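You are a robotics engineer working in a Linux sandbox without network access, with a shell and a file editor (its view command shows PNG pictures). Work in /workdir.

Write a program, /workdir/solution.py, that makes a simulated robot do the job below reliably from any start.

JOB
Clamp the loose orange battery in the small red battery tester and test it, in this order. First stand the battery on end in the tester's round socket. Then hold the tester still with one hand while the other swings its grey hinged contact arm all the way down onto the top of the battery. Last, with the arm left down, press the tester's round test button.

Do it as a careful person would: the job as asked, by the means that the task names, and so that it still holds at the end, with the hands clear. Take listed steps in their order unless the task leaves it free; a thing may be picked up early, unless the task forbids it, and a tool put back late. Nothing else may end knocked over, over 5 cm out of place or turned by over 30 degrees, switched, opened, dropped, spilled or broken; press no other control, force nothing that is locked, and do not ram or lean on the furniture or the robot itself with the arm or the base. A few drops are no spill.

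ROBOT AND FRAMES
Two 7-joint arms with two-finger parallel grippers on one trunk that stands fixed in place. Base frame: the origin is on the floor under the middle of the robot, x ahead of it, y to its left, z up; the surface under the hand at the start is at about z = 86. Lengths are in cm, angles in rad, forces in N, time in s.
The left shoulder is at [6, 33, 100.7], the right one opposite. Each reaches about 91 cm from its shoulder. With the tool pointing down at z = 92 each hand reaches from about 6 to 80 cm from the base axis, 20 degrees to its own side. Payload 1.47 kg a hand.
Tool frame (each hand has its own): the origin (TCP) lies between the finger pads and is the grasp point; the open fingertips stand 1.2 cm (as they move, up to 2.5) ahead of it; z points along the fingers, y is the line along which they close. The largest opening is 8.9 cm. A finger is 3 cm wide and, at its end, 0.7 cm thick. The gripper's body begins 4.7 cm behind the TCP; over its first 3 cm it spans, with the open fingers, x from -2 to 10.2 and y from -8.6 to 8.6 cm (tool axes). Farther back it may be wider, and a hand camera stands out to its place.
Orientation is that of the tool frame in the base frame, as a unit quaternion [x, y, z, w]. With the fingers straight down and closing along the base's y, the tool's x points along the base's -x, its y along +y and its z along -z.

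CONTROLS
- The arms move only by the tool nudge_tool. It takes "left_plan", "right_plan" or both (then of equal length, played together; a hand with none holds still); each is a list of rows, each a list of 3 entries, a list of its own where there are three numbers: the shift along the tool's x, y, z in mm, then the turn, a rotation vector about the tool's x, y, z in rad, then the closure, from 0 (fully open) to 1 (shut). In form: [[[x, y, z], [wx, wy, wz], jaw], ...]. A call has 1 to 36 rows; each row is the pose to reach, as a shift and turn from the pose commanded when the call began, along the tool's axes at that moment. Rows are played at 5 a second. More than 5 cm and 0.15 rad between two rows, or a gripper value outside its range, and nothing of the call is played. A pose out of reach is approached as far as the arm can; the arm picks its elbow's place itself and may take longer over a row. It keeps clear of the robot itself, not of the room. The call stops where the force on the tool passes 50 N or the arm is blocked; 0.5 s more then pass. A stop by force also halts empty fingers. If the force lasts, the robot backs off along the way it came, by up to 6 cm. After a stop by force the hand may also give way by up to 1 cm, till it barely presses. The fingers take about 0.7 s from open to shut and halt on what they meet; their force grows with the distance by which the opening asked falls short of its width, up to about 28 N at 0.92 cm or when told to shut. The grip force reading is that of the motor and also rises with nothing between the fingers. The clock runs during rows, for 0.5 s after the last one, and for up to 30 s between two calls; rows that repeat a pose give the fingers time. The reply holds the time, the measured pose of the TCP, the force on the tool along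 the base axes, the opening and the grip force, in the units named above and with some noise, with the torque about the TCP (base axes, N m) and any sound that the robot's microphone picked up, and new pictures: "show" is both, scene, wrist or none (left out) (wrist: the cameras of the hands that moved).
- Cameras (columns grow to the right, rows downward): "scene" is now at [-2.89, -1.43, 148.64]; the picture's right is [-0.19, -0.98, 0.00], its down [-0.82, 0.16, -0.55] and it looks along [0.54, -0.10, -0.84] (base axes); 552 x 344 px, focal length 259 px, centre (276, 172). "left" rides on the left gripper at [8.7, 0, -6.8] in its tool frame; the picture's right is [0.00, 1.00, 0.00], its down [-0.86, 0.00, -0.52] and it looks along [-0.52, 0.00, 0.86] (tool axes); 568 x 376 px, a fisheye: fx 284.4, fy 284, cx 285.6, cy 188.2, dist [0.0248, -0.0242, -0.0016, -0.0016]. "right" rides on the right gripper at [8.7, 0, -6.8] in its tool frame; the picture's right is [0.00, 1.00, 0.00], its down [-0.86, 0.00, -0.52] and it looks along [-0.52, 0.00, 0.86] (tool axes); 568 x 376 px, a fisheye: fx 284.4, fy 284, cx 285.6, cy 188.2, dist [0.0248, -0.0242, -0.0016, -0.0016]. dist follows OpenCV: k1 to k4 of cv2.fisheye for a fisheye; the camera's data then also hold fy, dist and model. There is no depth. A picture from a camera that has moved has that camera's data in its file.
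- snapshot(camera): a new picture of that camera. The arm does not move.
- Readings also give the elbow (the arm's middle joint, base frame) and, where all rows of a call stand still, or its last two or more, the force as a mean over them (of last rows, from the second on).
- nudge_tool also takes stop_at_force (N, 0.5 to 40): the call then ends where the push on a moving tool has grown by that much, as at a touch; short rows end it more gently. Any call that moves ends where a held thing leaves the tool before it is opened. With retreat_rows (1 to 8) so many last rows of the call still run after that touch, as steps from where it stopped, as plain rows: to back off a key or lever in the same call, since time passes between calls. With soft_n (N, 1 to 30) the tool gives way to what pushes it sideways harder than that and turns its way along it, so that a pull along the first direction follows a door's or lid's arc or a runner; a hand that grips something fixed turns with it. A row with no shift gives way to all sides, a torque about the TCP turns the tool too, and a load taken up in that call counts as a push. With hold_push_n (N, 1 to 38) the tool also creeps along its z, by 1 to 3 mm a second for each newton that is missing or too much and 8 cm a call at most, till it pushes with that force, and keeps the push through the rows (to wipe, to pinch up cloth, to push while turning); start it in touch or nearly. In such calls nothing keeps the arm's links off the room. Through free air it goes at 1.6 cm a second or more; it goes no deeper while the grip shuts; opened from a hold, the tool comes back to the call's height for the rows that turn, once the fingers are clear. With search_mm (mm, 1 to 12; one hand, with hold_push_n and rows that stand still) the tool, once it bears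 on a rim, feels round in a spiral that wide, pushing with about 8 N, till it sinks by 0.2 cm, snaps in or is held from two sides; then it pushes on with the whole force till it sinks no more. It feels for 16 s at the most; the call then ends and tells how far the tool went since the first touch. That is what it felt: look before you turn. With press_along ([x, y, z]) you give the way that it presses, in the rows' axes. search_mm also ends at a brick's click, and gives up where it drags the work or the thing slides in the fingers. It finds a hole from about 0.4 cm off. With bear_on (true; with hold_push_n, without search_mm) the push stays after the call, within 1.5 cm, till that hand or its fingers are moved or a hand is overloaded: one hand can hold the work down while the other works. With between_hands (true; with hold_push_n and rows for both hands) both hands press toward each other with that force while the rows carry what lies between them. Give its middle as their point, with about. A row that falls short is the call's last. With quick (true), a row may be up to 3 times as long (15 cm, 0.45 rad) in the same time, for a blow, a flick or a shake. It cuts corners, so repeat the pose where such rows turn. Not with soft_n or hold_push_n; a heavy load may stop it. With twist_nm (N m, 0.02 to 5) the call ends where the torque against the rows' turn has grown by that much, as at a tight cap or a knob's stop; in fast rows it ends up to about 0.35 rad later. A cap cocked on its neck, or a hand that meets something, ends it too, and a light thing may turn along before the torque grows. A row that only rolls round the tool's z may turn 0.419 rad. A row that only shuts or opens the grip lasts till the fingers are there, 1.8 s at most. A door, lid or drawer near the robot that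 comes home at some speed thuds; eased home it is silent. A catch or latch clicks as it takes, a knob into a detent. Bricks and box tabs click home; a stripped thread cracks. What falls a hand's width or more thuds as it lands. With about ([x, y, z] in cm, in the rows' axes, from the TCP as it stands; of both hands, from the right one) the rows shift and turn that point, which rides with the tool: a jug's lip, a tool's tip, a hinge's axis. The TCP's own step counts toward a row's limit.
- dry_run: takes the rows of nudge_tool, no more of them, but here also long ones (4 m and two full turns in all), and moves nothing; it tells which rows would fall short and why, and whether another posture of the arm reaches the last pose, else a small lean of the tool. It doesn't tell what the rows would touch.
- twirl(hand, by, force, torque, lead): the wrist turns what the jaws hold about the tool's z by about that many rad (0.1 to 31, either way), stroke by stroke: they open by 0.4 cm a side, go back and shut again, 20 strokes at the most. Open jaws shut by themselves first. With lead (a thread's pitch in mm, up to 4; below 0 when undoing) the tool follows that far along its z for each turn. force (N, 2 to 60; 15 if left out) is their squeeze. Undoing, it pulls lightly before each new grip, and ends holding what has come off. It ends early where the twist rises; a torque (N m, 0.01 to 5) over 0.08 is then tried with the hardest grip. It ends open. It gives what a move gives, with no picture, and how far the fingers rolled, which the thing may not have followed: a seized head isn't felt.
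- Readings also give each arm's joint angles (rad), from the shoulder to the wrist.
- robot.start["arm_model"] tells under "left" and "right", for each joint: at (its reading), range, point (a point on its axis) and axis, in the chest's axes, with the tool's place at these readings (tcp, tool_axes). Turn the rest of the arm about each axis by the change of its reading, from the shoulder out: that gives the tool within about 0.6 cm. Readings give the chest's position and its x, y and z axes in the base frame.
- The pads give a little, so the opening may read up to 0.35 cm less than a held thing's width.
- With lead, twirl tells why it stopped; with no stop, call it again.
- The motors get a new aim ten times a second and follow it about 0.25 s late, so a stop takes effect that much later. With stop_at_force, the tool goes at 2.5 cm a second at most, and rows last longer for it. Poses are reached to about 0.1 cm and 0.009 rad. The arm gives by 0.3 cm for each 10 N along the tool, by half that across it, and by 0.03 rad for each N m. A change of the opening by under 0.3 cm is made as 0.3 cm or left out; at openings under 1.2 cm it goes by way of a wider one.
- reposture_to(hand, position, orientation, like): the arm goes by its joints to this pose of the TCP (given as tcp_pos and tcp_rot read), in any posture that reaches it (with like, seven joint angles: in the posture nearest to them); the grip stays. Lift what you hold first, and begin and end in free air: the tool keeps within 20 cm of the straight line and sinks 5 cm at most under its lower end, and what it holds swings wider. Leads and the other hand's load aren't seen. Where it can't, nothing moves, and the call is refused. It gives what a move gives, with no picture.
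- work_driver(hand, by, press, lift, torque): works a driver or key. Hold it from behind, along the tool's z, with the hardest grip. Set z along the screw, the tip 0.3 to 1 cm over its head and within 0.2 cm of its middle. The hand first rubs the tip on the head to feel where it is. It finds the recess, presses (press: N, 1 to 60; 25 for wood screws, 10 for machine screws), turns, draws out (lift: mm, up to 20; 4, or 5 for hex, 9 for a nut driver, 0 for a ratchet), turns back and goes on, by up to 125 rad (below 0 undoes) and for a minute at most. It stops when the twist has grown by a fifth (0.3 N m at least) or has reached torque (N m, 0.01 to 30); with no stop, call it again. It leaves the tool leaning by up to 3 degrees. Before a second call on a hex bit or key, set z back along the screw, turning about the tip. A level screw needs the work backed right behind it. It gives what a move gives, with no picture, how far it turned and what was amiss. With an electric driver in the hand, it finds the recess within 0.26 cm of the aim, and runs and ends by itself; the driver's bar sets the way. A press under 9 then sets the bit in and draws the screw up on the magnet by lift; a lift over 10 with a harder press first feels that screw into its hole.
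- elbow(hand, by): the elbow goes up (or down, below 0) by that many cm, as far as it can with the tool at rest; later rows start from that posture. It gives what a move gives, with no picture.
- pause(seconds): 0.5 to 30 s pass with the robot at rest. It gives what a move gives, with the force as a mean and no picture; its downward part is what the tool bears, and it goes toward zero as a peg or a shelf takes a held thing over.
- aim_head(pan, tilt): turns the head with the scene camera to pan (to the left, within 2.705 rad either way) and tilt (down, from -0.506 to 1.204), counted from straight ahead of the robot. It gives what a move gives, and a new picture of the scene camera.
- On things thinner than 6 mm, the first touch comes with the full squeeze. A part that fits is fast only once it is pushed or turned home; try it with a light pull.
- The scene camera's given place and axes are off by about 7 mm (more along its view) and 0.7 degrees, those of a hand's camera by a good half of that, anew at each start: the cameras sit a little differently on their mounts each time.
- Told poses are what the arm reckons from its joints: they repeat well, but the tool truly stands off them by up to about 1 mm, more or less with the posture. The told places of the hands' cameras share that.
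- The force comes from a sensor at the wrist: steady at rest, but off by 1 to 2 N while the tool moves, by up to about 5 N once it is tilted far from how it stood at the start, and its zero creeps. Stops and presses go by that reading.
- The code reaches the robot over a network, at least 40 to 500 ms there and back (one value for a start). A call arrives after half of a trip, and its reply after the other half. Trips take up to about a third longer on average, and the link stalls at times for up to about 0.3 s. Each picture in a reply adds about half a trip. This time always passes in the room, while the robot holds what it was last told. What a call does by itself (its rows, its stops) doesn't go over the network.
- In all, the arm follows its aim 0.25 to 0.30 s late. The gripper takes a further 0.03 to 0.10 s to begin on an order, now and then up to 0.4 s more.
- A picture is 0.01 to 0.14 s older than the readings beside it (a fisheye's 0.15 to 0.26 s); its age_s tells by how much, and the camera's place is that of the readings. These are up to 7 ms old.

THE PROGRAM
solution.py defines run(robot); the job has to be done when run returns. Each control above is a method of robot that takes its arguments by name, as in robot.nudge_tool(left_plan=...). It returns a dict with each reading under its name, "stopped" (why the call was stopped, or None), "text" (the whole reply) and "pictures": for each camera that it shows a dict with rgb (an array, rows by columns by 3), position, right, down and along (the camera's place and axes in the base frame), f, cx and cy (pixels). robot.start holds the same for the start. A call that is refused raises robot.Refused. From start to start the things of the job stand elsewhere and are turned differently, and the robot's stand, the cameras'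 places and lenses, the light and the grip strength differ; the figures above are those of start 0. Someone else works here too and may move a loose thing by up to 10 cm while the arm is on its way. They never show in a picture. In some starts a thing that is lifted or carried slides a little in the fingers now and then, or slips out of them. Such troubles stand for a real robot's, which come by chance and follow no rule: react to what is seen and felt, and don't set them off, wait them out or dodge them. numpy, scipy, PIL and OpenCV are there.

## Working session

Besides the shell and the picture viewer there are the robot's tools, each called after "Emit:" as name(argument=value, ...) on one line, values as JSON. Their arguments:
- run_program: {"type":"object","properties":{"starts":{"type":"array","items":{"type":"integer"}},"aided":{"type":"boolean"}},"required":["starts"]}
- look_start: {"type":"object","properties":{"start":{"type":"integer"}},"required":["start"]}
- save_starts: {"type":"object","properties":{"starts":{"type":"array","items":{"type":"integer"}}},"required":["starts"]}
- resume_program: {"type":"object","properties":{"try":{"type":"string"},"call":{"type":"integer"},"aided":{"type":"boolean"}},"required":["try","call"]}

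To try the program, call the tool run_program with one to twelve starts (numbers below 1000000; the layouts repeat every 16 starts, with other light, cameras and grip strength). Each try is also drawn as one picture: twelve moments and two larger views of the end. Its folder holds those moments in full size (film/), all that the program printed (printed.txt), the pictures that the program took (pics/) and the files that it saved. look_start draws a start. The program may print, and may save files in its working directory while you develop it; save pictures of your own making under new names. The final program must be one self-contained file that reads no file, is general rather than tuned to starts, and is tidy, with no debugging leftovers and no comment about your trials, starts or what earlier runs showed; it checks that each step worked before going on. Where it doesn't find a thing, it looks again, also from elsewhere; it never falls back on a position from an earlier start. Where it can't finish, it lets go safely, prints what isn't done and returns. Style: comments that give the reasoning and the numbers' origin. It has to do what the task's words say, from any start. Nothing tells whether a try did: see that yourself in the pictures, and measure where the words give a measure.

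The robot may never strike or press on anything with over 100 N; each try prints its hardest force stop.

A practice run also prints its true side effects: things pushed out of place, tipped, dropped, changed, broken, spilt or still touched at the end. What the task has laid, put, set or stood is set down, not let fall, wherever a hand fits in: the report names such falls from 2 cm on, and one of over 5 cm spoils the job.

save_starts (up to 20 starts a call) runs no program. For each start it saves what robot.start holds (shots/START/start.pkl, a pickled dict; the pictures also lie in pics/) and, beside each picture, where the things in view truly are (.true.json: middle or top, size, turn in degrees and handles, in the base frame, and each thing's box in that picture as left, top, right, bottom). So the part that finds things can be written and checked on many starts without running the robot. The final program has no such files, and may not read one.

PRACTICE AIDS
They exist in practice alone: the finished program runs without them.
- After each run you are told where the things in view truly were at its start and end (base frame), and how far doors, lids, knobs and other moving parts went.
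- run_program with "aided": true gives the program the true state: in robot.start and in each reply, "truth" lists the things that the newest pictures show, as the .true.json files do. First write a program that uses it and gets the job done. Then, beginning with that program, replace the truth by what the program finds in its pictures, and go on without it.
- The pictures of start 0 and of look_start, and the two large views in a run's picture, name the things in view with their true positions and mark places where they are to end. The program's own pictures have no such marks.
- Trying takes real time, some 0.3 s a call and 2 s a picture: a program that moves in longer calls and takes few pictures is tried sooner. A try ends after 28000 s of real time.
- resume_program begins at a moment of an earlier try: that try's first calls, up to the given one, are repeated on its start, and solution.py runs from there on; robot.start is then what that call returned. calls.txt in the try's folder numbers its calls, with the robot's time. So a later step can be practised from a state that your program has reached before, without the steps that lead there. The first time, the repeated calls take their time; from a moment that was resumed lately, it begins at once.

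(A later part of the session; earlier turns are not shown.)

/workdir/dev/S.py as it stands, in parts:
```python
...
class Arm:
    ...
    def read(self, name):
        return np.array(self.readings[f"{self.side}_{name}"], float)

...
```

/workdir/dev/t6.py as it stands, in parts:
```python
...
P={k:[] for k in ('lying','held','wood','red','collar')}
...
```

```bash
cd /workdir && cat src/40_arm.py src/45_plans.py
```

```text
# ---------------------------------------------------------------- moving

class Arm:
    """One arm: goals in the base frame, played as rows from where the tool reads."""

    def __init__(self, robot, side, readings):
        self.robot, self.side, self.readings = robot, side, readings
        self.chain = Chain(robot.start, side)
        self.opening = FULL_OPENING
        self.shunned = []       # postures in which something went wrong

    def read(self, name):
        return np.array(self.readings[f"{self.side}_{name}"], float)

    @property
    def tool(self):
        return pose(self.read("tcp_pos"), Rotation.from_quat(self.read("tcp_rot")).as_matrix())

    @property
    def balls(self):
        return self.chain.balls(self.read("joint angles")[None])

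    def play(self, steps, **options):
        """Plays rows of (shift in cm, turn) and tells why they were stopped, if they were."""
        jaw = float(np.clip(1 - self.opening / FULL_OPENING, 0, 1))
        rows = [[(10 * step[:3]).tolist(), step[3:].tolist(), jaw] for step in steps]
        reply = self.robot.nudge_tool(**{f"{self.side}_plan": rows}, **options)
        self.readings.update(reply)
        return reply["stopped"]

    def follow(self, *goals, speed=15.0, **options):
        """Straight lines through the goals at this speed (cm/s), faster if 36 rows need it."""
        back = np.linalg.inv(self.tool)
        ends = np.array([np.r_[local[:3, 3], Rotation.from_matrix(local[:3, :3]).as_rotvec()]
                         for local in [np.eye(4)] + [back @ goal for goal in goals]])
        legs = np.diff(ends, axis=0)
        counts = np.maximum(np.linalg.norm(legs[:, :3], axis=1) / (speed / 5),
                            np.linalg.norm(legs[:, 3:], axis=1) / 0.12) + 1e-6
        counts = np.ceil(counts * min(1, (36 - len(goals)) / counts.sum())).astype(int)
        return self.play([begin + leg * (row + 1) / count
                          for begin, leg, count in zip(ends, legs, counts)
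                          for row in range(count)], **options)

    def move(self, *goals, **options):
        """Like follow, for ways that should be free."""
        self.follow(*goals, **options)
        if apart(self.tool, goals[-1]) > 0.6:
            raise Trouble(f"the {self.side} hand was held up on its way")

    def creep(self, goal):
        """Moves close by things; 5 N is well over the 2 N by which a moving sensor is off."""
        self.move(goal, speed=2.5, stop_at_force=5)

    def feel_down(self, goal, beyond, force=3):
        """Sinks slowly to a pose and this far past it: the height over it of a touch, or None."""
        if self.follow(shifted(goal, -beyond * Z), speed=0.7, stop_at_force=force):
            return self.tool[2, 3] - goal[2, 3]
        return None

    def bear_down(self, force, seconds):
        """Pushes straight down with this force (N), following whatever gives way."""
        self.play(np.zeros((5 * seconds, 6)), hold_push_n=force,
                  press_along=(-Z @ self.tool[:3, :3]).tolist())

    def grip(self, opening):
        """Drives the jaws to an opening and gives the one that they reach."""
        self.opening = opening
        self.play(np.zeros((3, 6)))
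        return float(self.read("finger_gap"))

    def swing_to(self, goal, joints):
        """By the joints to a pose in free air; False where the robot finds no way."""
        try:
            reply = self.robot.reposture_to(
                hand=self.side, position=goal[:3, 3].tolist(), like=joints.tolist(),
                orientation=Rotation.from_matrix(goal[:3, :3]).as_quat().tolist())
        except self.robot.Refused:
            return False
        self.readings.update(reply)
        if reply["stopped"] and apart(self.tool, goal) > 1:
            raise Trouble(f"the {self.side} arm's swing ended early: {reply['stopped']}")
        return True
# ---------------------------------------------------------------- poses for each step
# Each *_options function lists (key poses, cost); the first key pose is always in free air.

def raised(tool, bench):
    """The pose above this one from which the arm may swing about.

    The raised contact arm is 12 cm tall, the battery hangs 5 under the TCP, a swing may sink 5.
    """
    return shifted(tool, max(bench + 23 - tool[2, 3], 0) * Z)


def backed(tool, by):
    return shifted(tool, -by * tool[:3, 2])


def box_points(box):
    ticks = [np.linspace(low, high, int((high - low) / 0.8) + 2) for low, high in box.T]
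    return np.stack(np.meshgrid(*ticks), -1).reshape(-1, 3)


def room_beside_tester(scene, tool, opening):
    """The least gap between the hand and the tester as the hand comes straight down to a pose."""
    jaw = opening / 2
    # One half of the hand (it is the same either way along y), as boxes in tool axes.
    boxes = np.array([[[-1.6, jaw, -1.5], [1.6, jaw + 0.7, 2.5]],       # pad
                      [[-0.9, jaw, -2.0], [0.9, jaw + 1.4, 1.8]],       # its backing
                      [[-1.5, jaw, -5.0], [1.5, jaw + 2.0, -1.3]],      # knuckle
                      [[-0.9, jaw, -9.0], [0.9, jaw + 5.0, -2.8]],      # linkage
                      [[-3.5, 0, -25.0], [3.5, 5.4, -4.7]],             # body
                      [[-6.0, 0, -12.5], [-3.0, 2.0, -8.3]],            # plug
                      [[3.0, 0, -13.0], [11.2, 1.5, -6.3]]])            # camera
    points = np.concatenate([box_points(box) for box in (PLATE, HOUSING, POST, CUP)]
                            + [out_of(lever_frame(scene.lever), box_points(LEVER))])
    points = out_of(scene.tester, points)
    local = into(tool, np.concatenate([points - lift * Z for lift in (0, 2, 5)]))[:, None]
    local[..., 1] = np.abs(local[..., 1])
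    return np.linalg.norm(local - np.clip(local, boxes[:, 0], boxes[:, 1]), axis=-1).min()


def about(middle, half_range, step):
    """Headings round a preferred one, with costs that reach 2 at the ends."""
    return [(middle + off, 2 * (off / half_range) ** 2)
            for off in range(-half_range, half_range + 1, step)]


def view_options(target, bench, headings, elevations, distances):
    """Poses that aim a hand's camera at the target, 12 degrees off centre, clear of the fingers.

    The three lists hold (value, cost) pairs; the heading is that from the target to the camera.
    """
    options = []
    for choice in itertools.product(headings, elevations, distances):
        (heading, elevation, distance), costs = zip(*choice)
        axes = leaning(heading, 59 + 12 - elevation)    # upright, the camera looks 59 degrees down
        eye = target + distance * turn(Z, heading) @ turn(Y, -elevation) @ X
        tool = pose(eye - axes @ CAMERA_PLACE, axes)
        options.append(([raised(tool, bench), tool], sum(costs)))
    return options


def pinch_options(scene, cell, lean, along=PINCH_SPOT, camera_low=False):
    """The grip on a battery that lies at this pose, if the tester leaves room for it.

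    The hand leans toward the plus end, so it stands the battery up by leaning the rest of
    90 degrees the other way. The pads' lower corners come down to the bench at `along`.
    """
    axes = leaning(heading_of(cell[:, 0]), lean, camera_low)
    tool = touching(axes, out_of(cell, along * X) - CELL_RADIUS * Z, Z)
    room = room_beside_tester(scene, tool, CELL_WIDTH + 0.8)
    return [([raised(tool, scene.bench), tool], 4 * max(1 - room, 0))] if room > 0.3 else []


def hoist_options(scene):
    """Steep grips on the lying battery, which take it whichever way it points."""
    return [(poses, cost + abs(lean) / 15 + abs(along))
            for lean, along, camera_low in itertools.product((0, -20, 20, -40, 40), (0, -1.4, 1.4),
                                                             (True, False))
            for poses, cost in pinch_options(scene, scene.cell, lean, along, camera_low)]


def lay_options(scene, tool, near):
    """Poses that lay the held battery down near a place, where a leaning grip has room again.

    With its plus end toward the robot, that grip is easy to reach.
    """
    options = []
    for offset, (heading, cost), roll in itertools.product(
            [0 * X, *5 * circle(X, Y, 6), *10 * circle(X, Y, 6)], about(180, 60, 30), (0, 180)):
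        cell = pose(np.r_[near[:2], scene.bench + CELL_RADIUS] + offset,
                    turn(Z, heading) @ turn(X, roll))
        goal = cell @ np.linalg.inv(scene.cell) @ tool
        if goal[2, 2] < 0 and room_beside_tester(scene, goal, 3) > 1.5:
            cost += np.linalg.norm(offset) / 2 + 20 * (not pinch_options(scene, cell, 55))
            options.append(([raised(goal, scene.bench), goal], cost))
    return options


def over_socket(scene, tool, height):
    """The pose that stands the battery, held by this tool, upright and this high over the rim."""
    cell = scene.cell
    axis = np.cross(cell[:3, 0], Z)
    righting = turn(unit(axis), np.degrees(np.arctan2(np.linalg.norm(axis), cell[2, 0])))
    from_foot = tool[:3, 3] - out_of(cell, -CELL_HALF * X)
    return pose(out_of(scene.tester, SOCKET + height * Z) + righting @ from_foot,
                righting @ tool[:3, :3])


def socket_options(scene, tool):
    """The hand over the socket; it leans out to the front, since the post stands right behind."""
    upright = over_socket(scene, tool, -SAFE_DEPTH)
    rim = pose(out_of(scene.tester, SOCKET))
    options = []
    for heading, cost in about(scene.yaw - 95, 20, 10):
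        swing = turn(Z, heading - heading_of(-upright[:3, 2]))
        goal = rim @ pose(0, swing) @ np.linalg.inv(rim) @ upright
        if room_beside_tester(scene, goal, CELL_WIDTH) > 0:
            options.append(([raised(goal, scene.bench), goal], cost / 2))
    return options


def poke_options(scene, spot):
    """The shut fingertips on a spot of the tester, their edge along the housing.

    A lean of 28 degrees to the front keeps the hand off the housing and the raised contact arm.
    The camera is at the socket's end, where the fingers hide neither battery nor contact arm.
    """
    options = []
    for heading, cost in about(scene.yaw, 20, 10):
        axes = turn(Z, heading) @ turn(X, 28) @ leaning(0, 0, camera_low=False)
        tool = touching(axes, out_of(scene.tester, spot), Z)
        room = room_beside_tester(scene, shifted(tool, Z), 0)
        options.append(([raised(backed(tool, 9), scene.bench), tool],
                        cost / 2 + 10 * max(0.5 - room, 0)))
    return options


def hold_options(scene):
    """Grips on the meter housing's upper corner, at the end away from the contact arm."""
    corner = np.array([HOUSING[1, 0] - 1.6, HOUSING[:, 1].mean(), HOUSING[1, 2] - 1.2])
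    options = []
    for lean, camera_low in itertools.product((20, 30, 40, 50), (True, False)):
        axes = leaning(0, lean, camera_low)
        tool = scene.tester @ pose(corner - axes @ Z, axes)
        options.append(([raised(backed(tool, 5), scene.bench), tool], ((lean - 35) / 25) ** 2))
    return options


def behind_lever(scene, axes, angle, gap=0.0):
    """The shut fingertips on the contact arm's back at this angle, 0.9 cm short of its end."""
    lever = scene.tester @ lever_frame(angle)
    return touching(axes, out_of(lever, [0, LEVER[0, 1] + 0.9, LEVER[1, 2] + gap]), lever[:3, 2])


def swing_options(scene):
    """The pushing hand leans away from the holding one and trails behind the contact arm."""
    options = []
    for lean, trail, camera_low in itertools.product((15, 25, 35, 45), (14, 22, 30), (True, False)):
        axes = scene.tester[:3, :3] @ turn(X, -trail) @ leaning(180, lean, camera_low)
        begin = behind_lever(scene, axes, LEVER_OPEN, 1.2)
        options.append(([raised(begin, scene.bench), begin, behind_lever(scene, axes, LEVER_DOWN)],
                        ((lean - 20) / 30) ** 2 + ((trail - 20) / 30) ** 2))
    return options
```

```bash
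cd /workdir && cat src/50_job.py
```

```text
# ---------------------------------------------------------------- the job

class Job:
    """The steps, each of which checks its result and raises Trouble where that is amiss."""

    def __init__(self, robot):
        self.robot = robot
        self.readings = dict(robot.start)
        self.arms = {side: Arm(robot, side, self.readings) for side in SIDES}
        self.scene = Scene()
        self.joints_seen = {side: arm.read("joint angles") for side, arm in self.arms.items()}
        self.tester_lost = True
        self.planned_for = None     # the tester's pose when the present step began
        self.free_place = None      # where the battery was first picked up

    # ---- getting about

    def other(self, arm):
        return self.arms[SIDES[1 - SIDES.index(arm.side)]]

    def ways(self, arm, options):
        return arm.chain.ways(options, self.scene.bench, arm.shunned) if options else []

    def easiest(self, options, arms=None):
        """The easiest way through the options for one of these arms (else of the empty ones)."""
        arms = arms or [arm for arm in self.arms.values() if arm is not self.scene.holder]
        return min((way for arm in arms for way in self.ways(arm, options)[:1]),
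                   key=lambda way: way.cost, default=None)

    def rise(self, arm):
        goal = raised(arm.tool, self.scene.bench)
        if apart(arm.tool, goal) > 1:
            arm.follow(goal)

    def park(self, arm):
        """Takes the hand up and out to its own side, turned as suits it best."""
        self.rise(arm)
        place = [30, 46 if arm.side == "left" else -46, self.scene.bench + 32]
        if np.linalg.norm(arm.tool[:3, 3] - place) > 2:
            joints = arm.read("joint angles")
            ways = self.ways(arm, [([pose(place, leaning(heading, 0))], 0)
                                   for heading in range(0, 360, 45)])
            for way in sorted(ways, key=lambda way: way.cost + abs(way.joints - joints).sum())[:4]:
                if arm.swing_to(way.poses[0], way.joints[0]):
                    break

    def approach(self, way, paired=False):
        """Brings an arm to a way's first pose; the other makes room unless they work as a pair."""
        if way is None:
            raise Trouble("no arm can reach the work")
        arm = self.arms[way.side]
        other = self.other(arm)
        if not paired and clearance(way.balls, other.balls[None])[0] < 8:
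            self.park(other)
        self.rise(arm)
        for hindrance in (None, arm) if paired else (None, other, arm):
            if hindrance:
                self.park(hindrance)
            if arm.swing_to(way.poses[0], way.joints[0]):
                return arm
        raise Trouble(f"the {arm.side} arm finds no way to its work")

    def let_go(self, arm):
        """Opens by 0.5 cm a side and draws the fingers back along themselves."""
        arm.grip(float(arm.read("finger_gap")) + 1)
        if arm is self.scene.holder:
            self.scene.release_cell()
        arm.follow(backed(arm.tool, 5), speed=5)

    def withdraw(self):
        """Takes both hands up off the work; the battery stays in the hand if it still is there."""
        for arm in self.arms.values():
            arm.shunned.append(arm.read("joint angles"))
            gripping = arm.opening == 0 and arm.read("finger_gap") > CELL_RADIUS
            if arm is self.scene.holder and not gripping:
                self.scene.release_cell()
            elif arm is not self.scene.holder and gripping:
                self.let_go(arm)
            elif arm.opening == 0 and not gripping:
                arm.follow(backed(arm.tool, 3), speed=5)
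            self.rise(arm)

    # ---- looking

    def look(self, arm):
        # The arm runs 0.3 s behind its rows and a picture is up to 0.26 s old: let it settle.
        self.readings.update(self.robot.pause(seconds=0.5))
        for side, each in self.arms.items():
            joints = each.read("joint angles")
            self.scene.posture_changed(side, np.linalg.norm(joints - self.joints_seen[side]))
            self.joints_seen[side] = joints
        return View(arm.side, self.robot.snapshot(camera=arm.side)["pictures"][arm.side])

    def go_to_look(self, way, paired=False):
        arm = self.approach(way, paired)
        arm.opening = FULL_OPENING
        arm.move(way.poses[-1])
        return arm

    def check_tester(self, arm):
        """Looks whether the tester still stands about where this step's plan has it."""
        view = self.look(arm)
        self.tester_lost = not self.scene.see_tester(view)
        if self.tester_lost or apart(self.scene.tester, self.planned_for) > 2:
            raise Trouble("the tester isn't seen where it stood")
        return view

    def seek(self, see, near, name):
        """Looks down on a place, and then all over the bench in reach, till a thing is seen."""
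        places = sorted(itertools.product((34, 56), range(-50, 51, 25)),
                        key=lambda place: np.linalg.norm(place - near[:2]))
        for place in [near[:2], *places]:
            way = self.easiest(view_options(np.r_[place, self.scene.bench], self.scene.bench,
                                            about(0, 180, 30), [(80, 0)], [(29, 0)]))
            if way and see(self.look(self.go_to_look(way))):
                return
        raise Trouble(f"{name} is nowhere to be seen", final=True)

    def find_tester(self):
        scene = self.scene
        if self.planned_for is None:
            views = [View(side, self.robot.start["pictures"][side]) for side in SIDES]
            self.tester_lost = not any([scene.see_tester(view) for view in views])
            for view in views:
                scene.see_lying_cell(view)
        if self.tester_lost:
            self.seek(scene.see_tester, scene.tester[:3, 3], "the tester")
        self.tester_lost, self.planned_for = False, scene.tester

    def survey(self):
        """Each hand sees the tester from high and from low, which shows its camera's error."""
        scene = self.scene
        for arm in self.arms.values():
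            for heading, elevation in ((-50, 80), (-130, 35)):
                way = self.easiest(view_options(
                    out_of(scene.tester, 4 * Z), scene.bench, about(scene.yaw + heading, 60, 20),
                    [(elevation, 0)], [(25, 0)]), [arm])
                if way:
                    scene.see_lying_cell(self.check_tester(self.go_to_look(way)))

    # ---- the battery off the bench

    def plan_insertion(self, arm, tool):
        """The ways for this arm to the socket and for the other to watch it there, or None."""
        scene = self.scene
        places = self.ways(arm, socket_options(scene, tool))
        # The carrier's own camera can't judge distance, so the other looks across it.
        sides = about(scene.yaw + 172, 20, 10) + about(scene.yaw - 12, 20, 10)
        watches = places and self.ways(self.other(arm), view_options(
            out_of(scene.tester, SOCKET + Z), scene.bench, sides, [(25, 0), (35, 0.5)],
            [(22, 0), (26, 1), (31, 3)]))
        return cheapest(best_pairs(places[:12], watches))

    def plan_pinch(self):
        """The easiest grip from which the same arm can go on to the socket, or None."""
        scene, plans = self.scene, []
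        for arm, lean in itertools.product(self.arms.values(), (55, 45)):
            for pick in self.ways(arm, pinch_options(scene, scene.cell, lean))[:1]:
                for place in self.ways(arm, socket_options(scene, pick.poses[-1]))[:1]:
                    plans.append((pick.cost + place.cost + (55 - lean) / 10, pick))
        for _, pick in sorted(plans, key=lambda plan: plan[0]):
            if self.plan_insertion(self.arms[pick.side], pick.poses[-1]):
                return pick
        return None

    def lower_to_bench(self, arm, goal, tolerance):
        """Feels for the bench round the height of this pose, and rests a millimetre over it."""
        arm.creep(shifted(goal, (tolerance + 0.3) * Z))
        height = arm.feel_down(goal, tolerance + 0.3)
        if height is None or height > tolerance:
            raise Trouble("the hand didn't meet the bench where it was seen")
        arm.follow(shifted(arm.tool, 0.1 * Z))

    def pick_up(self, way):
        """Comes down on the battery, looking twice on the way, and lifts it."""
        scene, planned, arm = self.scene, self.scene.cell, self.approach(way)
        grasp = np.linalg.inv(planned) @ way.poses[-1]
        room = room_beside_tester(scene, way.poses[-1], CELL_WIDTH)
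        arm.opening = CELL_WIDTH + 2 * np.clip(room - 0.6, 0.4, 1.1)
        for height, go in ((11, arm.move), (2.5, arm.creep)):
            go(shifted(scene.cell @ grasp, height * Z))
            if not scene.see_lying_cell(self.check_tester(arm)) or apart(scene.cell, planned) > 1:
                raise Trouble("the battery isn't seen where it lay")
        self.lower_to_bench(arm, scene.cell @ grasp, 0.6)
        if abs(arm.grip(0) - CELL_WIDTH) > 0.4:
            arm.grip(CELL_WIDTH + 1)
            raise Trouble("the fingers didn't close on the battery")
        scene.hold_cell(arm)
        arm.follow(shifted(arm.tool, 3 * Z), speed=5)
        self.carrier()

    def carrier(self):
        """The arm that holds the battery, if its fingers are still apart."""
        arm = self.scene.holder
        if arm is None or arm.read("finger_gap") < CELL_RADIUS:
            raise Trouble("the battery has slipped out of the fingers", back_to=Job.fetch)
        return arm

    def lay_down(self):
        arm = self.carrier()
        way = self.easiest(lay_options(self.scene, arm.tool, self.free_place), [arm])
        self.approach(way).move(shifted(way.poses[-1], 8 * Z))
        self.lower_to_bench(arm, way.poses[-1], 1.5)
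        self.let_go(arm)

    def fetch(self):
        """Ends with the battery in the leaning grip, first laying it better if it needs that."""
        scene = self.scene
        for _ in range(2):
            if scene.holder:
                self.lay_down()
            self.seek(scene.see_lying_cell, scene.cell[:3, 3], "the battery")
            if self.free_place is None:
                self.free_place = scene.cell[:3, 3]
            way = self.plan_pinch()
            self.pick_up(way or self.easiest(hoist_options(scene)))
            if way:
                return
        raise Trouble("the battery can't be taken in a grip that stands it up")

    # ---- the battery into the socket

    def measure_held(self):
        """Both cameras see how the battery sits in the fingers and where the socket is under it."""
        scene, arm = self.scene, self.carrier()
        if not scene.see_held_cell(self.check_tester(self.other(arm))):
            self.carrier()
            raise Trouble("the battery isn't seen between the fingers", back_to=Job.fetch)
        view = self.look(arm)
        if scene.see_tester(view):
            scene.see_held_cell(view)
        if room_beside_tester(scene, over_socket(scene, arm.tool, -SAFE_DEPTH), CELL_WIDTH) <= 0:
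            raise Trouble("the battery has slid too far in the fingers", back_to=Job.fetch)

    def depth(self):
        """How far the held battery's foot is under the socket's rim."""
        scene = self.scene
        return out_of(scene.tester, SOCKET)[2] - out_of(scene.cell, -CELL_HALF * X)[2]

    def insert(self):
        """Puts the battery's foot into the socket and pushes it in as far as the grip can."""
        scene, arm = self.scene, self.carrier()
        plan = self.plan_insertion(arm, arm.tool)
        if plan is None:
            raise Trouble("the socket can't be reached in this grip", back_to=Job.fetch)
        self.approach(plan[0])
        self.check_tester(self.go_to_look(plan[1], paired=True))
        self.carrier().move(shifted(over_socket(scene, arm.tool, 2.5), -scene.tester[:3, 1]))
        self.measure_held()
        # The bore is 0.1 cm wider all round than the battery, about as much as sight and arm
        # are off. Rubbing on the rim would drag the light tester, so after a miss the foot is
        # lifted and tried anew, at spots that fill a widening disc evenly (the golden angle).
        for attempt in range(24):
            if attempt % 4 == 0:
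                arm.creep(over_socket(scene, arm.tool, 0.8))
                self.measure_held()
            offset = 0.06 * np.sqrt(attempt) * turn(Z, 137.5 * attempt) @ X
            rim = shifted(over_socket(scene, arm.tool, 0), offset)
            arm.move(shifted(rim, 0.3 * Z), speed=1)
            # On the rim the arm gives by this centimetre at about 10 N, which the grip bears.
            arm.feel_down(rim, 1.0, force=11)
            self.carrier()
            if self.depth() > 0.3:
                break
            arm.follow(shifted(arm.tool, 1.4 * Z), speed=2.5)
        else:
            raise Trouble("the battery doesn't go into the socket", back_to=Job.fetch)
        # The socket is a push fit. The pads' 28 N of squeeze carry about half that as a push.
        arm.bear_down(14, 5)
        self.let_go(arm)

    def poke(self, spot, check):
        """Shuts a hand, checks its view and sets it just over a spot; gives it and its goal."""
        scene = self.scene
        way = self.easiest(poke_options(scene, spot))
        arm = self.approach(way)
        on_spot = np.linalg.inv(scene.tester) @ way.poses[-1]
        arm.opening = 0
        arm.move(backed(way.poses[-1], 9))
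        check(self.check_tester(arm))
        goal = scene.tester @ on_spot
        arm.creep(shifted(goal, (1.0 + 1.2 * (spot[2] > SOCKET[2])) * Z))
        return arm, goal

    def check_standing(self, view):
        if not self.scene.cell_in_socket(view):
            raise Trouble("the battery doesn't stand in the socket", back_to=Job.fetch)

    def press_home(self, arm, goal, forces):
        """Presses ever harder till the fingertips are down at the goal's height."""
        for force in forces:
            arm.bear_down(force, 4)
            # 0.2 cm covers the errors of the tool's told place and of the bench's height.
            if arm.tool[2, 3] < goal[2, 3] + 0.2:
                return True
        return False

    def seat(self):
        """The fingertips push the battery home, and the height of its top tells that it is."""
        arm, goal = self.poke(CELL_TOP, self.check_standing)
        if arm.feel_down(goal, 0.6) is None:
            raise Trouble("the fingertips didn't meet the battery's top")
        if not self.press_home(arm, goal, (20, 28, 36)):
            raise Trouble("the battery doesn't go down to the socket's floor")
        arm.follow(shifted(arm.tool, Z), backed(shifted(arm.tool, Z), 7), speed=8)

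    # ---- the contact arm and the button

    def hold_tester(self, way):
        scene, arm = self.scene, self.approach(way)
        grasp = np.linalg.inv(scene.tester) @ way.poses[-1]
        thickness = np.ptp(HOUSING[:, 1])
        arm.opening = thickness + 2.2
        arm.move(backed(way.poses[-1], 5))
        self.check_tester(arm)
        arm.creep(scene.tester @ grasp)
        if abs(arm.grip(0) - thickness) > 0.4:
            raise Trouble("the fingers didn't close on the tester")
        return arm

    def clamp(self):
        """One hand holds the housing while the other leads the contact arm round and down."""
        scene = self.scene
        hold, swing = cheapest([pair for arm in self.arms.values() for pair in best_pairs(
            self.ways(arm, hold_options(scene)),
            self.ways(self.other(arm), swing_options(scene)))]) or (None, None)
        holder = self.hold_tester(hold)
        pusher = self.approach(swing, paired=True)
        axes = swing.poses[-1][:3, :3]
        pusher.opening = 0
        pusher.creep(behind_lever(scene, axes, LEVER_OPEN, 1.2))
        arc = [behind_lever(scene, axes, angle) for angle in np.linspace(LEVER_OPEN, 15, 9)]
        pusher.follow(*arc, speed=2, stop_at_force=36)
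        down = behind_lever(scene, axes, LEVER_DOWN)
        if pusher.feel_down(down, 0.6) is None or not self.press_home(pusher, down, (10, 22, 35)):
            raise Trouble("the contact arm wasn't felt to come down on the battery")
        scene.lever = LEVER_DOWN
        pusher.follow(shifted(pusher.tool, 2 * Z), speed=4)
        self.rise(pusher)
        self.let_go(holder)

    def check_clamped(self, view):
        if not self.scene.lever_is_down(view):
            self.scene.lever = LEVER_OPEN
            raise Trouble("the contact arm hasn't stayed down", back_to=Job.clamp)

    def test(self):
        """Presses the button till it clicks, and sees that the contact arm is still down."""
        arm, goal = self.poke(BUTTON, self.check_clamped)
        if arm.feel_down(goal, 0.9) is None:
            raise Trouble("the fingertips didn't meet the test button")
        heard = self.readings["text"]
        for force in (8, 16, 26, 36):
            arm.bear_down(force, 3)
            heard += self.readings["text"]
            if "click" in heard:
                break
        arm.follow(shifted(arm.tool, 2.5 * Z), speed=4)
        arm.follow(backed(goal, 9), speed=8)
        if "click" not in heard:
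            raise Trouble("the test button didn't click")
        self.check_clamped(self.check_tester(arm))

    def clear_hands(self):
        self.withdraw()
        if self.scene.holder:
            self.lay_down()
        for arm in self.arms.values():
            self.park(arm)


STEPS = {Job.survey: "find the tester",
         Job.fetch: "pick the battery up",
         Job.insert: "stand it in the socket",
         Job.seat: "push it home",
         Job.clamp: "swing the contact arm down",
         Job.test: "press the test button"}


def run(robot):
    job, steps = Job(robot), list(STEPS)
    done = setbacks = 0
    tidy = True
    while done < len(steps) and setbacks < 12:
        try:
            if not tidy:
                job.withdraw()
            job.find_tester()
            steps[done](job)
            done, tidy = done + 1, True
        except (Trouble, robot.Refused) as trouble:
            print(f"Trying to {STEPS[steps[done]]}: {trouble}")
            setbacks, tidy = setbacks + 1, False
            if getattr(trouble, "final", False):
                break
            if getattr(trouble, "back_to", None):
                done = steps.index(trouble.back_to)
    try:
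        job.clear_hands()
    except (Trouble, robot.Refused) as trouble:
        print(f"Trying to clear the hands: {trouble}")
    if done < len(steps):
        print("Not done: " + ", ".join(STEPS[step] for step in steps[done:]))
    else:
        print("Done: the battery is clamped in the tester and tested.")
```

```bash
cd /workdir && cat dev/build.sh dev/trace.py dev/ed.py dev/d.py dev/tr.sh dev/t5.py dev/mont.py; cat dev/x0.py | head -60
```

```text
#!/bin/bash
# usage: build.sh out [extra files]
cd /workdir; out=$1; shift
python - "$out" src/[0-4]*.py "$@" <<'P'
import sys
open(sys.argv[1],'w').write('\n\n\n'.join(open(f).read().strip('\n') for f in sys.argv[2:])+'\n')
P
# ---- development tracing only
import pickle
np.set_printoptions(precision=2, suppress=True, linewidth=220)
_run = run
_dump = []; _pics = {}; _summary = []; _now = {'n': 0}
class _Spy:
    def __init__(self, robot): self._r = robot; self.start = robot.start; self.Refused = robot.Refused; self.n = 0; self.last = None
    def __getattr__(self, name):
        f = getattr(self._r, name)
        def call(**k):
            self.n += 1; _now['n'] = self.n
            try: r = f(**k)
            except self.Refused as e:
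                print(f'#{self.n}', name, k.get('hand'), 'REFUSED', e); raise
            h = k.get('hand') or ('left' if 'left_plan' in k else 'right')
            if 'clock' in r:
                extra = [l[:170] for l in r['text'].split('\n') if not l.startswith(('left_', 'right_', 'chest', 'head ', 'clock', 'stopped')) and 'joints allow' not in l]
                o = ' '.join(f'{a[0]}={b}' for a, b in k.items() if a in ('stop_at_force', 'hold_push_n'))
                if name != 'pause' or extra:
                    print(f'#{self.n}', r['clock'], name[:5], h[0], np.array(r[h + '_tcp_pos']), 'F', r[h + '_contact_force'], 'g', r[h + '_finger_gap'], o, ('STOP ' + r['stopped'][:110]) if r['stopped'] else '', extra or '',
                      ('dq %.2f' % np.abs(np.array(r[h + '_joint angles']) - k['like']).max()) if 'like' in k else '')
            if name == 'snapshot':
                _now['truth'] = r.get('truth')
            if name == 'snapshot' and 'truth' in r:
                D = {}
                for t in r['truth']:
                    if t['name'].startswith(('battery tester', 'rech')) and not (t['name'].startswith('rech') and t['centre'][1] < -22): D.setdefault(t['name'], t)
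                s = ' '.join(f"{n[-3:]}:{t['now'] if 'now' in t else (t['centre'], t['yaw'], t['tilt'])}" for n, t in D.items())
                if s != self.last: print('   TRUTH', s)
                self.last = s
            return r
        return call
def _wrap():
    fit0, ab0, cs0, v0, d0, ph0, ap0 = Scene.fit, Scene.absorb, cell_scores, View.__init__, Job.depth, Job.press_home, Job.approach
    log = []
    def vinit(self, camera, picture):
        v0(self, camera, picture); self.key = (_now['n'], camera)
        _pics[self.key] = dict(picture, rgb=cv2.imencode('.png', np.asarray(picture['rgb'], np.uint8))[1], truth=_now.get('truth'))
    def fit(self, *a):
        f = fit0(self, *a); log.append('%.2f/%d' % (f.share, f.count)); return f
    def absorb(self, *a):
        m = ab0(self, *a); log.append('MOVED' if m else ''); return m
    def cs(*a):
        s = cs0(*a); log.append('score %.2f' % s.max()); return s
    def wrap(name):
        f = getattr(Scene, name)
        def see(self, view, *a):
            d = dict(kind=name, key=view.key, state=self.state.copy(), spread=self.spread.copy(), lever=self.lever, holder=self.holder and (self.holder.side, self.holder.tool))
            log.clear(); ok = f(self, view, *a); _dump.append(dict(d, ok=ok, after=self.state.copy()))
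            if name == 'see_tester': print('   tester', view.camera[0], bool(ok), *log, self.state[:3], '%.1f' % self.yaw, self.state[MOUNT[view.camera][:3]])
            elif name.startswith('see'): print('   cell', view.camera[0], bool(ok), *log, self.cell[:3, 3], self.cell[:3, 0], self.state[CELL] if self.holder else '')
            else: print('  ', name, ok)
            return ok
        setattr(Scene, name, see)
    for name in ('see_tester', 'see_lying_cell', 'see_held_cell', 'cell_in_socket', 'lever_is_down'):
        if hasattr(Scene, name): wrap(name)
    def depth(self):
        f = into(self.scene.tester, out_of(self.scene.cell, -CELL_HALF * X)) - SOCKET
        print('foot', f); _summary.append('peck%s' % f); return d0(self)
    def press_home(self, arm, goal, forces):
        ok = ph0(self, arm, goal, forces); t = 'home %.2f' % (arm.tool - goal)[2, 3]; print(t); _summary.append(t); return ok
    def approach(self, way, *a, **k):
        if way: print('   way', way.side, '%.1f' % way.cost)
        return ap0(self, way, *a, **k)
    Scene.fit, Scene.absorb, View.__init__, Job.depth, Job.press_home, Job.approach = fit, absorb, vinit, depth, press_home, approach
    globals()['cell_scores'] = cs
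_wrap()
def run(robot):
    import contextlib, traceback
    with open('trace.txt', 'w') as f:
        try:
            with contextlib.redirect_stdout(f): _run(_Spy(robot))
        except Exception:
            f.write(traceback.format_exc()); print('CRASH', traceback.format_exc()[-300:])
    pickle.dump((_dump, _pics), open('dump.pkl', 'wb'))
    print('pecks', sum(s.startswith('peck') for s in _summary), *_summary[-3:])
    for l, g in itertools.groupby(l for l in open('trace.txt') if l.startswith(('Trying', 'Done', 'Not done'))): print(len(list(g)), 'x', l.strip()[:110 if l[0] == 'T' else 20])
def rep(f,a,b,n=1):
    f='/workdir/'+f; s=open(f).read(); assert s.count(a)>=1,('missing',a[:60]); assert n==0 or s.count(a)==n,('many',a[:60]); open(f,'w').write(s.replace(a,b))
def span(f,a,b,new):
    f='/workdir/'+f; s=open(f).read(); i=s.index(a); j=s.index(b,i+1) if b else len(s); open(f,'w').write(s[:i]+new+s[j:])
from cam import *
import S,glob,types,io,contextlib
from t1 import grid
np.set_printoptions(precision=2,suppress=True,linewidth=200)
class Run:
        s.name=path.split('/')[-1]; s.calls,s.pics=pickle.load(open(path+'/dump.pkl','rb'))
    def pic(s,key):
        p=dict(s.pics[key]); p['rgb']=cv2.imdecode(p['rgb'],1); return p
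    def scene(s,c,after=False):
        sc=S.Scene(); sc.state=(c['after'] if after else c['state']).copy(); sc.spread=c['spread'].copy(); sc.lever=c['lever']
        sc.holder=c['holder'] and types.SimpleNamespace(side=c['holder'][0],tool=c['holder'][1]); return sc
    def view(s,c): return S.View(c['key'][1],s.pic(c['key']))
    def of(s,kind): return [c for c in s.calls if c['kind']==kind]
def runs(*pats): return [Run(p[:-9]) for pat in pats for p in sorted(glob.glob(f'/workdir/runs/{pat}/dump.pkl'))]
def crop(rgb,c,h,size,pts=(),label=''):
    k=size/2/h; M=np.array([[k,0,size/2-k*c[0]],[0,k,size/2-k*c[1]]])
    im=cv2.warpAffine(rgb,M,(size,size),flags=cv2.INTER_CUBIC)
    for q in (np.reshape(pts,(-1,2))@M[:,:2].T+M[:,2]): cv2.circle(im,tuple(np.round(q*8).astype(int).tolist()),6,(0,255,255),-1,cv2.LINE_AA,3)
    cv2.putText(im,label,(3,12),0,0.42,(255,255,255),1,cv2.LINE_AA); return im
#!/bin/bash
sed 's/STOP stopped in row \([0-9]*\) ([a-z]* hand): the force on the tool ch[a-z]*/TOUCH\1/' /workdir/runs/$1*/trace.txt | cut -c1-${4:-150} | sed -n "${2:-1},${3:-999}p"
from d import *
import sys
T=[]
for r in runs(*sys.argv[1:]):
    for c in r.of('see_held_cell')[-2:]:
        sc=r.scene(c,True); v=r.view(c); e=sc.eye(v); m=S.out_of(sc.tester,S.SOCKET+.7*S.Z); px=v.project(e,m); d=np.linalg.norm(e[:3,3]-m)
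        p,_,_=S.tester_edges(S.into(sc.tester,e[:3,3]),sc.lever); q,_,_=sc.sleeve_edges(sc.cell,e[:3,3])
        T.append(crop(r.pic(c['key'])['rgb'],px,3.2*284/d,400,np.r_[v.project(e,S.out_of(sc.tester,p)),v.project(e,S.out_of(sc.cell,q))],label=f"{r.name[9:]} {c['key'][0]}{c['key'][1][0]} {c['ok']}"))
grid(T,4)
import sys,cv2,numpy as np,argparse
a=argparse.ArgumentParser(); a.add_argument('f',nargs='+'); a.add_argument('-o',default='/workdir/view/m.png'); a.add_argument('-c',type=int,default=3); a.add_argument('-s',type=float,default=1); a.add_argument('--crop',type=int,nargs=4)
a=a.parse_args(); T=[]
for f in a.f:
    im=cv2.imread(f)
    if a.crop: im=im[a.crop[1]:a.crop[3],a.crop[0]:a.crop[2]]
    im=cv2.resize(im,None,fx=a.s,fy=a.s,interpolation=cv2.INTER_CUBIC if a.s>1 else cv2.INTER_AREA)
    if T: im=cv2.resize(im,T[0].shape[1::-1])
    cv2.putText(im,'/'.join(f.split('/')[-3::2])[:-4],(3,14),0,.45,(255,0,0),1); T.append(im)
while len(T)%a.c: T.append(T[0]*0)
cv2.imwrite(a.o,np.vstack([np.hstack(T[i:i+a.c]) for i in range(0,len(T),a.c)]))
def setup(robot):
    rd = dict(robot.start); arms = {}
    for s in SIDES:
        a = Arm.__new__(Arm); a.robot, a.side, a.readings = robot, s, rd
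        a.opening = 0 if rd[s + '_grasp_force'] > 3 else rd[s + '_finger_gap']; arms[s] = a
    def show(n, s='left'): print(n, rd['clock'], arms[s].tool[:3,3].round(2), rd[s + '_contact_force'], rd[s + '_ft_torque'], rd[s + '_finger_gap'], (rd.get('stopped') or '')[:70], [l for l in rd['text'].split('\n') if not l.startswith(('left', 'right', 'chest', 'head ', 'clock', 'stopped'))])
    def truth(c='right'):
        for t in robot.snapshot(camera=c)['truth']:
            if t['name'] in ('rechargeable battery', 'battery tester') and t['centre'][1] > -20: print('   ', t['name'][-6:], t['centre'], t['yaw'], t['tilt'], end='')
            if t['name'].startswith('battery tester ') and 'now' in t: print('  ', t['name'][-6:], t['now'], end='')
        print()
    return rd, arms, show, truth
```

```bash
cd /workdir && ls runs/017_start14 runs/017_start14/film && cat dev/t6.py && dev/tr.sh 017_start14 1 90 170
```

```text
runs/017_start14:
calls.txt
dump.pkl
film
film.png
pics
printed.txt
solution.py
trace.txt

runs/017_start14/film:
00_0s.png
01_16s.png
02_44s.png
03_64s.png
04_81s.png
05_99s.png
06_123s.png
07_146s.png
08_174s.png
09_204s.png
10_261s.png
11_305s.png
from d import *
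import matplotlib; matplotlib.use('Agg'); import matplotlib.pyplot as plt
P={k:[] for k in ('lying','held','wood','red','collar')}
def smp(rgb,px):
    px=px.reshape(-1,2); ok=(px[:,0]>2)&(px[:,0]<565)&(px[:,1]>2)&(px[:,1]<373); px=px[ok]
    return np.stack([S.sample(rgb[...,k],px) for k in range(3)],1)
for r in runs('015*','017*'):
    for c in r.calls:
        if not c['ok'] or not c['kind'].startswith('see'): continue
        sc=r.scene(c,True); v=r.view(c); e=sc.eye(v); rgb=cv2.GaussianBlur(r.pic(c['key'])['rgb'].astype('f'),(0,0),.6)
        if c['kind']=='see_tester':
            px=v.project(e,S.out_of(sc.tester,4*S.Z))+np.random.uniform(-60,60,(40,2))
            ok=np.all([S.red_silhouette(S.into(sc.tester,e[:3,3]),v.rays(e,px+d)@sc.tester[:3,:3],sc.lever) for d in ([3,3],[-3,3],[3,-3],[-3,-3])],0)
            P['red'].append(smp(rgb,px[ok])); continue
        if c['kind']=='see_held_cell' and c['holder'][0]==c['key'][1]: continue
        o=S.into(sc.cell,e[:3,3]); f=S.unit(o*[0,1,1]); a=np.cross(S.X,f)
        pts=lambda xs,ys:v.project(e,S.out_of(sc.cell,np.array([x*S.X+y*a+np.sqrt(max(.5-y*y,0))*f for x in xs for y in ys])))
        if c['kind']=='see_held_cell': P['held'].append(smp(rgb,pts(np.linspace(-2.1,-.5,5),(-.4,0,.4))))
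        else:
            P['lying'].append(smp(rgb,pts(np.linspace(-2.1,1,5),(-.4,0,.4)))); P['wood'].append(smp(rgb,pts(np.linspace(-2.1,1,4),(-3,-1.1,1.1,3)))); P['collar'].append(smp(rgb,pts((1.6,2),(-.4,0,.4))))
fig,ax=plt.subplots(1,3,figsize=(16,6))
for k,col in (('red','r'),('wood','y'),('collar','c'),('lying','b'),('held','g')):
    p=np.concatenate(P[k]); p=p[p[:,0]>45]; R,G,B=p.T
    ax[0].plot(G/R,B/R,col+'.',ms=1.5); ax[1].plot(R,G/R,col+'.',ms=1.5); ax[2].plot(R,60*(G-B)/(R-B+.1),col+'.',ms=1.5)
ax[2].set_ylim(-5,60)
for a,t in zip(ax,('G/R,B/R','R,G/R','R,hue')): a.grid(); a.set_title(t)
plt.tight_layout(); plt.savefig('/workdir/view/m.png',dpi=90)
   tester l True 0.02/2 0.92/144  [32.25 -0.11 85.65] -38.5 [-0.    0.06 -0.1 ]
   tester r True 1.00/143  [31.73  0.02 85.59] -38.2 [-0.09  0.37  0.17]
   cell l True score 0.87 0.98/59  [37.51 12.14 86.3 ] [-1.    0.01 -0.  ] 
   cell r True score 0.93 1.00/60  [37.51 12.08 86.3 ] [-1.    0.01 -0.  ] 
   way left 0.1
#1 2.1 repos r [ 29.94 -46.12 117.55] F [-0.1, 0.1, -0.2] g 8.89    dq 0.01
#2 5.0 repos l [ 31.69   3.08 108.58] F [-0.1, 0.5, -0.1] g 8.89    dq 0.05
#3 6.0 nudge l [ 31.54   3.16 106.14] F [-0.6, 0.0, 0.1] g 8.89    
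   TRUTH ery:([37.5, 12.0, 86.7], -90.0, 90) ter:([31.8, -0.2, 90.2], -38.0, 0) arm:95.0 ton:-0.0
   tester l True 0.97/133  [31.76 -0.28 85.67] -38.2 [-0.12 -0.37 -0.28]
   cell l True score 0.96 1.00/60  [37.53 11.84 86.38] [-1.  0.  0.] 
   way left 1.2
#6 8.5 nudge l [ 31.55   3.12 108.67] F [-0.8, -0.3, -0.2] g 8.89    
#7 10.1 repos l [ 25.95  -7.75 108.64] F [-0.7, 0.1, -0.3] g 8.89    dq 0.04
#8 11.3 nudge l [ 25.93  -7.67 103.64] F [-0.4, 0.4, -0.1] g 8.89    
   tester l True 0.93/164  [31.76 -0.27 86.08] -38.1 [-0.15 -0.21 -0.69]
   cell l False score 0.32 [37.49 11.87 86.79] [-1. -0.  0.] 
   way right 0.2
#11 14.0 nudge l [ 25.92  -7.65 109.05] F [-0.7, 0.0, -0.1] g 8.89    
#12 16.1 repos l [ 29.86  46.14 118.07] F [-0.6, 0.1, 0.2] g 8.89    dq 0.02
#13 22.5 repos r [ 31.65   2.9  109.09] F [0.1, 0.0, 0.1] g 8.89    dq 0.15
#14 23.4 nudge r [ 31.66   2.92 106.6 ] F [-0.1, -0.2, 0.1] g 8.89    
   tester r True 0.99/129  [31.71 -0.24 86.1 ] -38.3 [-0.24  0.54 -0.23]
   cell r True score 0.96 1.00/60  [37.49 11.91 86.82] [-1.  0.  0.] 
   way right 1.1
#17 26.1 nudge r [ 31.67   2.93 109.15] F [-0.1, 0.1, 0.1] g 8.89    
#18 32.5 repos r [ 23.65  -5.21 109.12] F [0.0, 0.0, 0.5] g 8.89    dq 0.01
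#19 33.7 nudge r [ 23.72  -5.15 104.04] F [-0.2, -0.1, 0.2] g 8.89    
   tester r True 0.91/167  [31.72 -0.23 86.09] -38.3 [-0.24  0.58 -0.26]
   cell r False score 0.24 [37.5  11.93 86.8 ] [-1.  0. -0.] 
   way left 0.1
#22 38.0 repos l [ 35.03  11.94 109.08] F [-0.4, 0.2, -0.3] g 8.89    dq 0.06
#23 39.1 nudge l [ 34.94  11.91 106.57] F [-0.4, -0.1, 0.1] g 8.89    
   cell l True score 1.00 1.00/60  [37.53 11.9  86.79] [-1.  0.  0.] 
   way right 0.8
#26 41.9 nudge l [ 34.94  11.91 109.09] F [-0.1, -0.1, 0.1] g 8.89    
#27 43.5 repos l [ 29.95  46.02 118.06] F [-0.1, 0.3, 0.2] g 8.89    dq 0.02
#28 44.6 nudge r [ 23.61  -5.13 109.03] F [-0.3, 0.1, 0.1] g 8.89    
#29 50.1 repos r [ 35.09  11.96 109.09] F [-0.1, 0.1, -0.2] g 8.89    dq 0.11
#30 51.6 nudge r [35.16 11.86 99.63] F [-0.1, -0.2, 0.1] g 3.28    
   tester r True 0.79/52  [31.72 -0.25 86.02] -38.3 [-0.22  0.48 -0.21]
   cell r True score 1.00 1.00/60  [37.5  11.9  86.72] [-1.  0.  0.] 
#33 57.5 nudge r [35.04 11.93 91.11] F [0.1, 0.0, 0.2] g 3.28 s=5   
   tester r False 0.83/40 0.83/40 0.83/40 0.07/3 0.56/25 0.53/24 [31.72 -0.25 86.  ] -38.2 [-0.25  0.47 -0.2 ]
Trying to pick the battery up: the tester isn't seen where it stood
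#36 61.6 nudge r [ 35.12  11.77 109.02] F [0.0, 0.3, 0.2] g 3.28    
   way right 0.1
#37 63.6 repos r [ 29.21  -0.27 109.03] F [0.1, -0.2, 0.2] g 3.28    dq 0.02
#38 65.0 nudge r [ 29.27  -0.22 106.46] F [0.0, 0.1, 0.3] g 8.84    
   tester r True 0.99/171  [31.72 -0.23 86.  ] -38.4 [-0.26  0.45 -0.2 ]
   way right 0.2
#41 67.7 nudge r [ 29.22  -0.28 108.96] F [0.1, 0.1, -0.1] g 8.84    
#42 69.3 repos r [ 35.03  11.93 108.94] F [0.2, 0.0, 0.2] g 8.84    dq 0.06
#43 70.3 nudge r [ 34.98  11.88 106.62] F [0.1, -0.2, 0.4] g 8.84    
   cell r True score 0.97 1.00/60  [37.5  11.91 86.72] [-1.  0. -0.] 
   way left 2.1
#46 73.3 nudge r [ 34.96  11.89 109.02] F [0.0, 0.1, 0.2] g 8.84    
#47 75.9 repos r [ 29.94 -46.   117.97] F [0.0, 0.0, 0.2] g 8.84    dq 0.03
#48 77.8 repos l [ 35.06  11.89 108.97] F [0.0, -0.4, 0.1] g 8.89    dq 0.06
#49 80.1 nudge l [35.19 11.89 99.69] F [0.3, 0.1, -0.5] g 3.28    
   tester l True 0.96/54  [31.72 -0.23 86.01] -38.4 [-0.11 -0.24 -0.65]
   cell l True score 1.00 1.00/60  [37.5  11.91 86.72] [-1.  0. -0.] 
#52 86.1 nudge l [35.1  11.95 91.18] F [0.0, 0.0, -0.4] g 3.28 s=5   
   tester l True 0.96/48  [31.72 -0.23 86.01] -38.4 [-0.1  -0.27 -0.64]
   cell l True score 0.98 0.90/54  [37.5  11.91 86.73] [-1.    0.01  0.  ] 
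#55 89.1 nudge l [35.07 11.89 89.51] F [-0.1, 0.0, -0.3] g 3.28 s=5   
#56 91.5 nudge l [35.09 11.89 88.66] F [0.2, 0.1, 0.3] g 3.28 s=3 TOUCH8 by as much as was asked; the commanded pose now li  
#57 92.4 nudge l [35.06 11.89 88.77] F [-0.5, 0.3, -0.5] g 3.28    
#58 95.0 nudge l [35.08 11.88 88.76] F [-0.2, 0.4, 0.8] g 1.35    
#59 96.5 nudge l [35.02 11.96 91.67] F [-0.1, 0.0, -0.9] g 1.35    
   way left 0.3
#60 98.6 nudge l [ 35.02  11.98 109.1 ] F [-0.4, 0.2, -0.7] g 1.35    
#61 102.3 repos l [ 27.04  -0.17 108.99] F [-0.1, 0.4, -0.4] g 1.35    dq 0.01
   way right 1.2
#62 104.3 repos r [ 36.52  -8.34 108.98] F [0.3, 0.0, 0.9] g 8.84    dq 0.06
#63 105.4 nudge r [ 36.61  -8.38 103.37] F [-0.1, 0.0, 0.8] g 8.84    
   TRUTH ery:([28.6, 1.4, 106.5], 62.0, 3) ter:([31.8, -0.2, 90.2], -38.0, 0) arm:95.0 ton:-0.0
   tester r True 0.95/130  [31.71 -0.22 86.01] -38.5 [-0.27  0.48 -0.21]
#66 108.7 nudge l [26.37 -0.83 97.17] F [-0.6, 0.2, -0.6] g 1.35    
   TRUTH ery:([27.9, 0.8, 94.7], 62.0, 3) ter:([31.8, -0.2, 90.2], -38.0, 0) arm:95.0 ton:-0.0
   tester r True 0.94/123  [31.71 -0.22 86.01] -38.5 [-0.27  0.49 -0.22]
   cell r True score 0.42 1.00/36  [27.82  0.72 94.79] [-0.01 -0.01  1.  ] [-0.32  0.    3.19 -0.   -2.17]
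   tester l True 0.94/159  [31.71 -0.23 86.02] -38.5 [-0.08 -0.29 -0.65]
   cell l True 0.65/26  [27.79  0.75 94.77] [-0.01 -0.01  1.  ] [-0.33 -0.01  3.18 -0.   -2.17]
#71 113.4 nudge l [27.18 -0.2  95.61] F [-1.1, 0.1, -0.6] g 1.35 s=5   
   TRUTH ery:([28.6, 1.3, 93.1], 62.0, 2) ter:([31.8, -0.2, 90.2], -38.0, 0) arm:95.0 ton:-0.0
   tester r True 0.94/126  [31.71 -0.23 86.02] -38.6 [-0.28  0.48 -0.23]
   cell r True score 0.29 1.00/35  [28.54  1.31 93.15] [-0.01 -0.01  1.  ] [-0.31 -0.01  3.18 -0.   -2.16]
   tester l True 0.92/153  [31.71 -0.23 86.02] -38.6 [-0.07 -0.29 -0.65]
   cell l True 0.80/32  [28.54  1.31 93.15] [-0.01 -0.01  1.  ] [-0.32 -0.    3.17 -0.   -2.16]
```

View /workdir/start0/pics/000_scene.png

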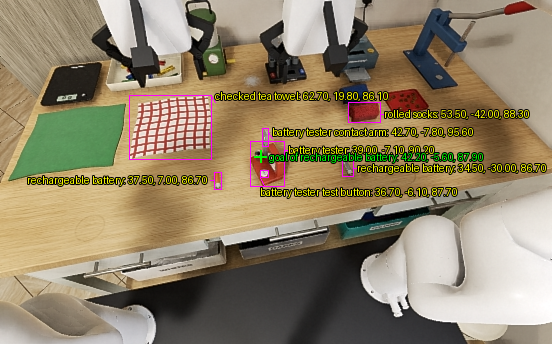

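```bash
cd /workdir/dev && dev=. && ./build.sh dev/S.py src/50_job.py && python - <<'E'
s=open('t6.py').read()
s=s.replace("import matplotlib; matplotlib.use('Agg'); import matplotlib.pyplot as plt\n","")
s=s[:s.index('fig,ax')]+'''
W=500
ims=[np.full((W,W,3),255,np.uint8) for _ in range(3)]
def plot(i,x,y,xr,yr,col):
    u=((x-xr[0])/(xr[1]-xr[0])*W).astype(int); v=(W-(y-yr[0])/(yr[1]-yr[0])*W).astype(int); ok=(u>=0)&(u<W)&(v>=0)&(v<W); ims[i][v[ok],u[ok]]=col
for im in ims:
    for k in range(0,W,50): im[k,:]=220; im[:,k]=220
for k,col in (('red',(0,0,255)),('wood',(0,170,200)),('collar',(200,200,0)),('lying',(255,0,0)),('held',(0,120,0))):
    p=np.concatenate(P[k]); P[k]=p; p=p[p[:,0]>35]; R,G,B=p.T
    plot(0,G/R,B/R,(0,1),(0,1),col); plot(1,R,G/R,(0,250),(0,1),col); plot(2,R,60*(G-B)/(R-B+.1),(0,250),(0,50),col)
for im,t in zip(ims,('G/R,B/R 0..1','R 0..250,G/R','R,hue 0..50')): cv2.putText(im,t,(5,15),0,.5,(0,0,0),1)
cv2.imwrite('/workdir/view/m.png',np.hstack(ims)); pickle.dump(P,open('/tmp/P.pkl','wb'))
'''
open('t6.py','w').write(s)
E
python t6.py
```

```text
(no output)
```

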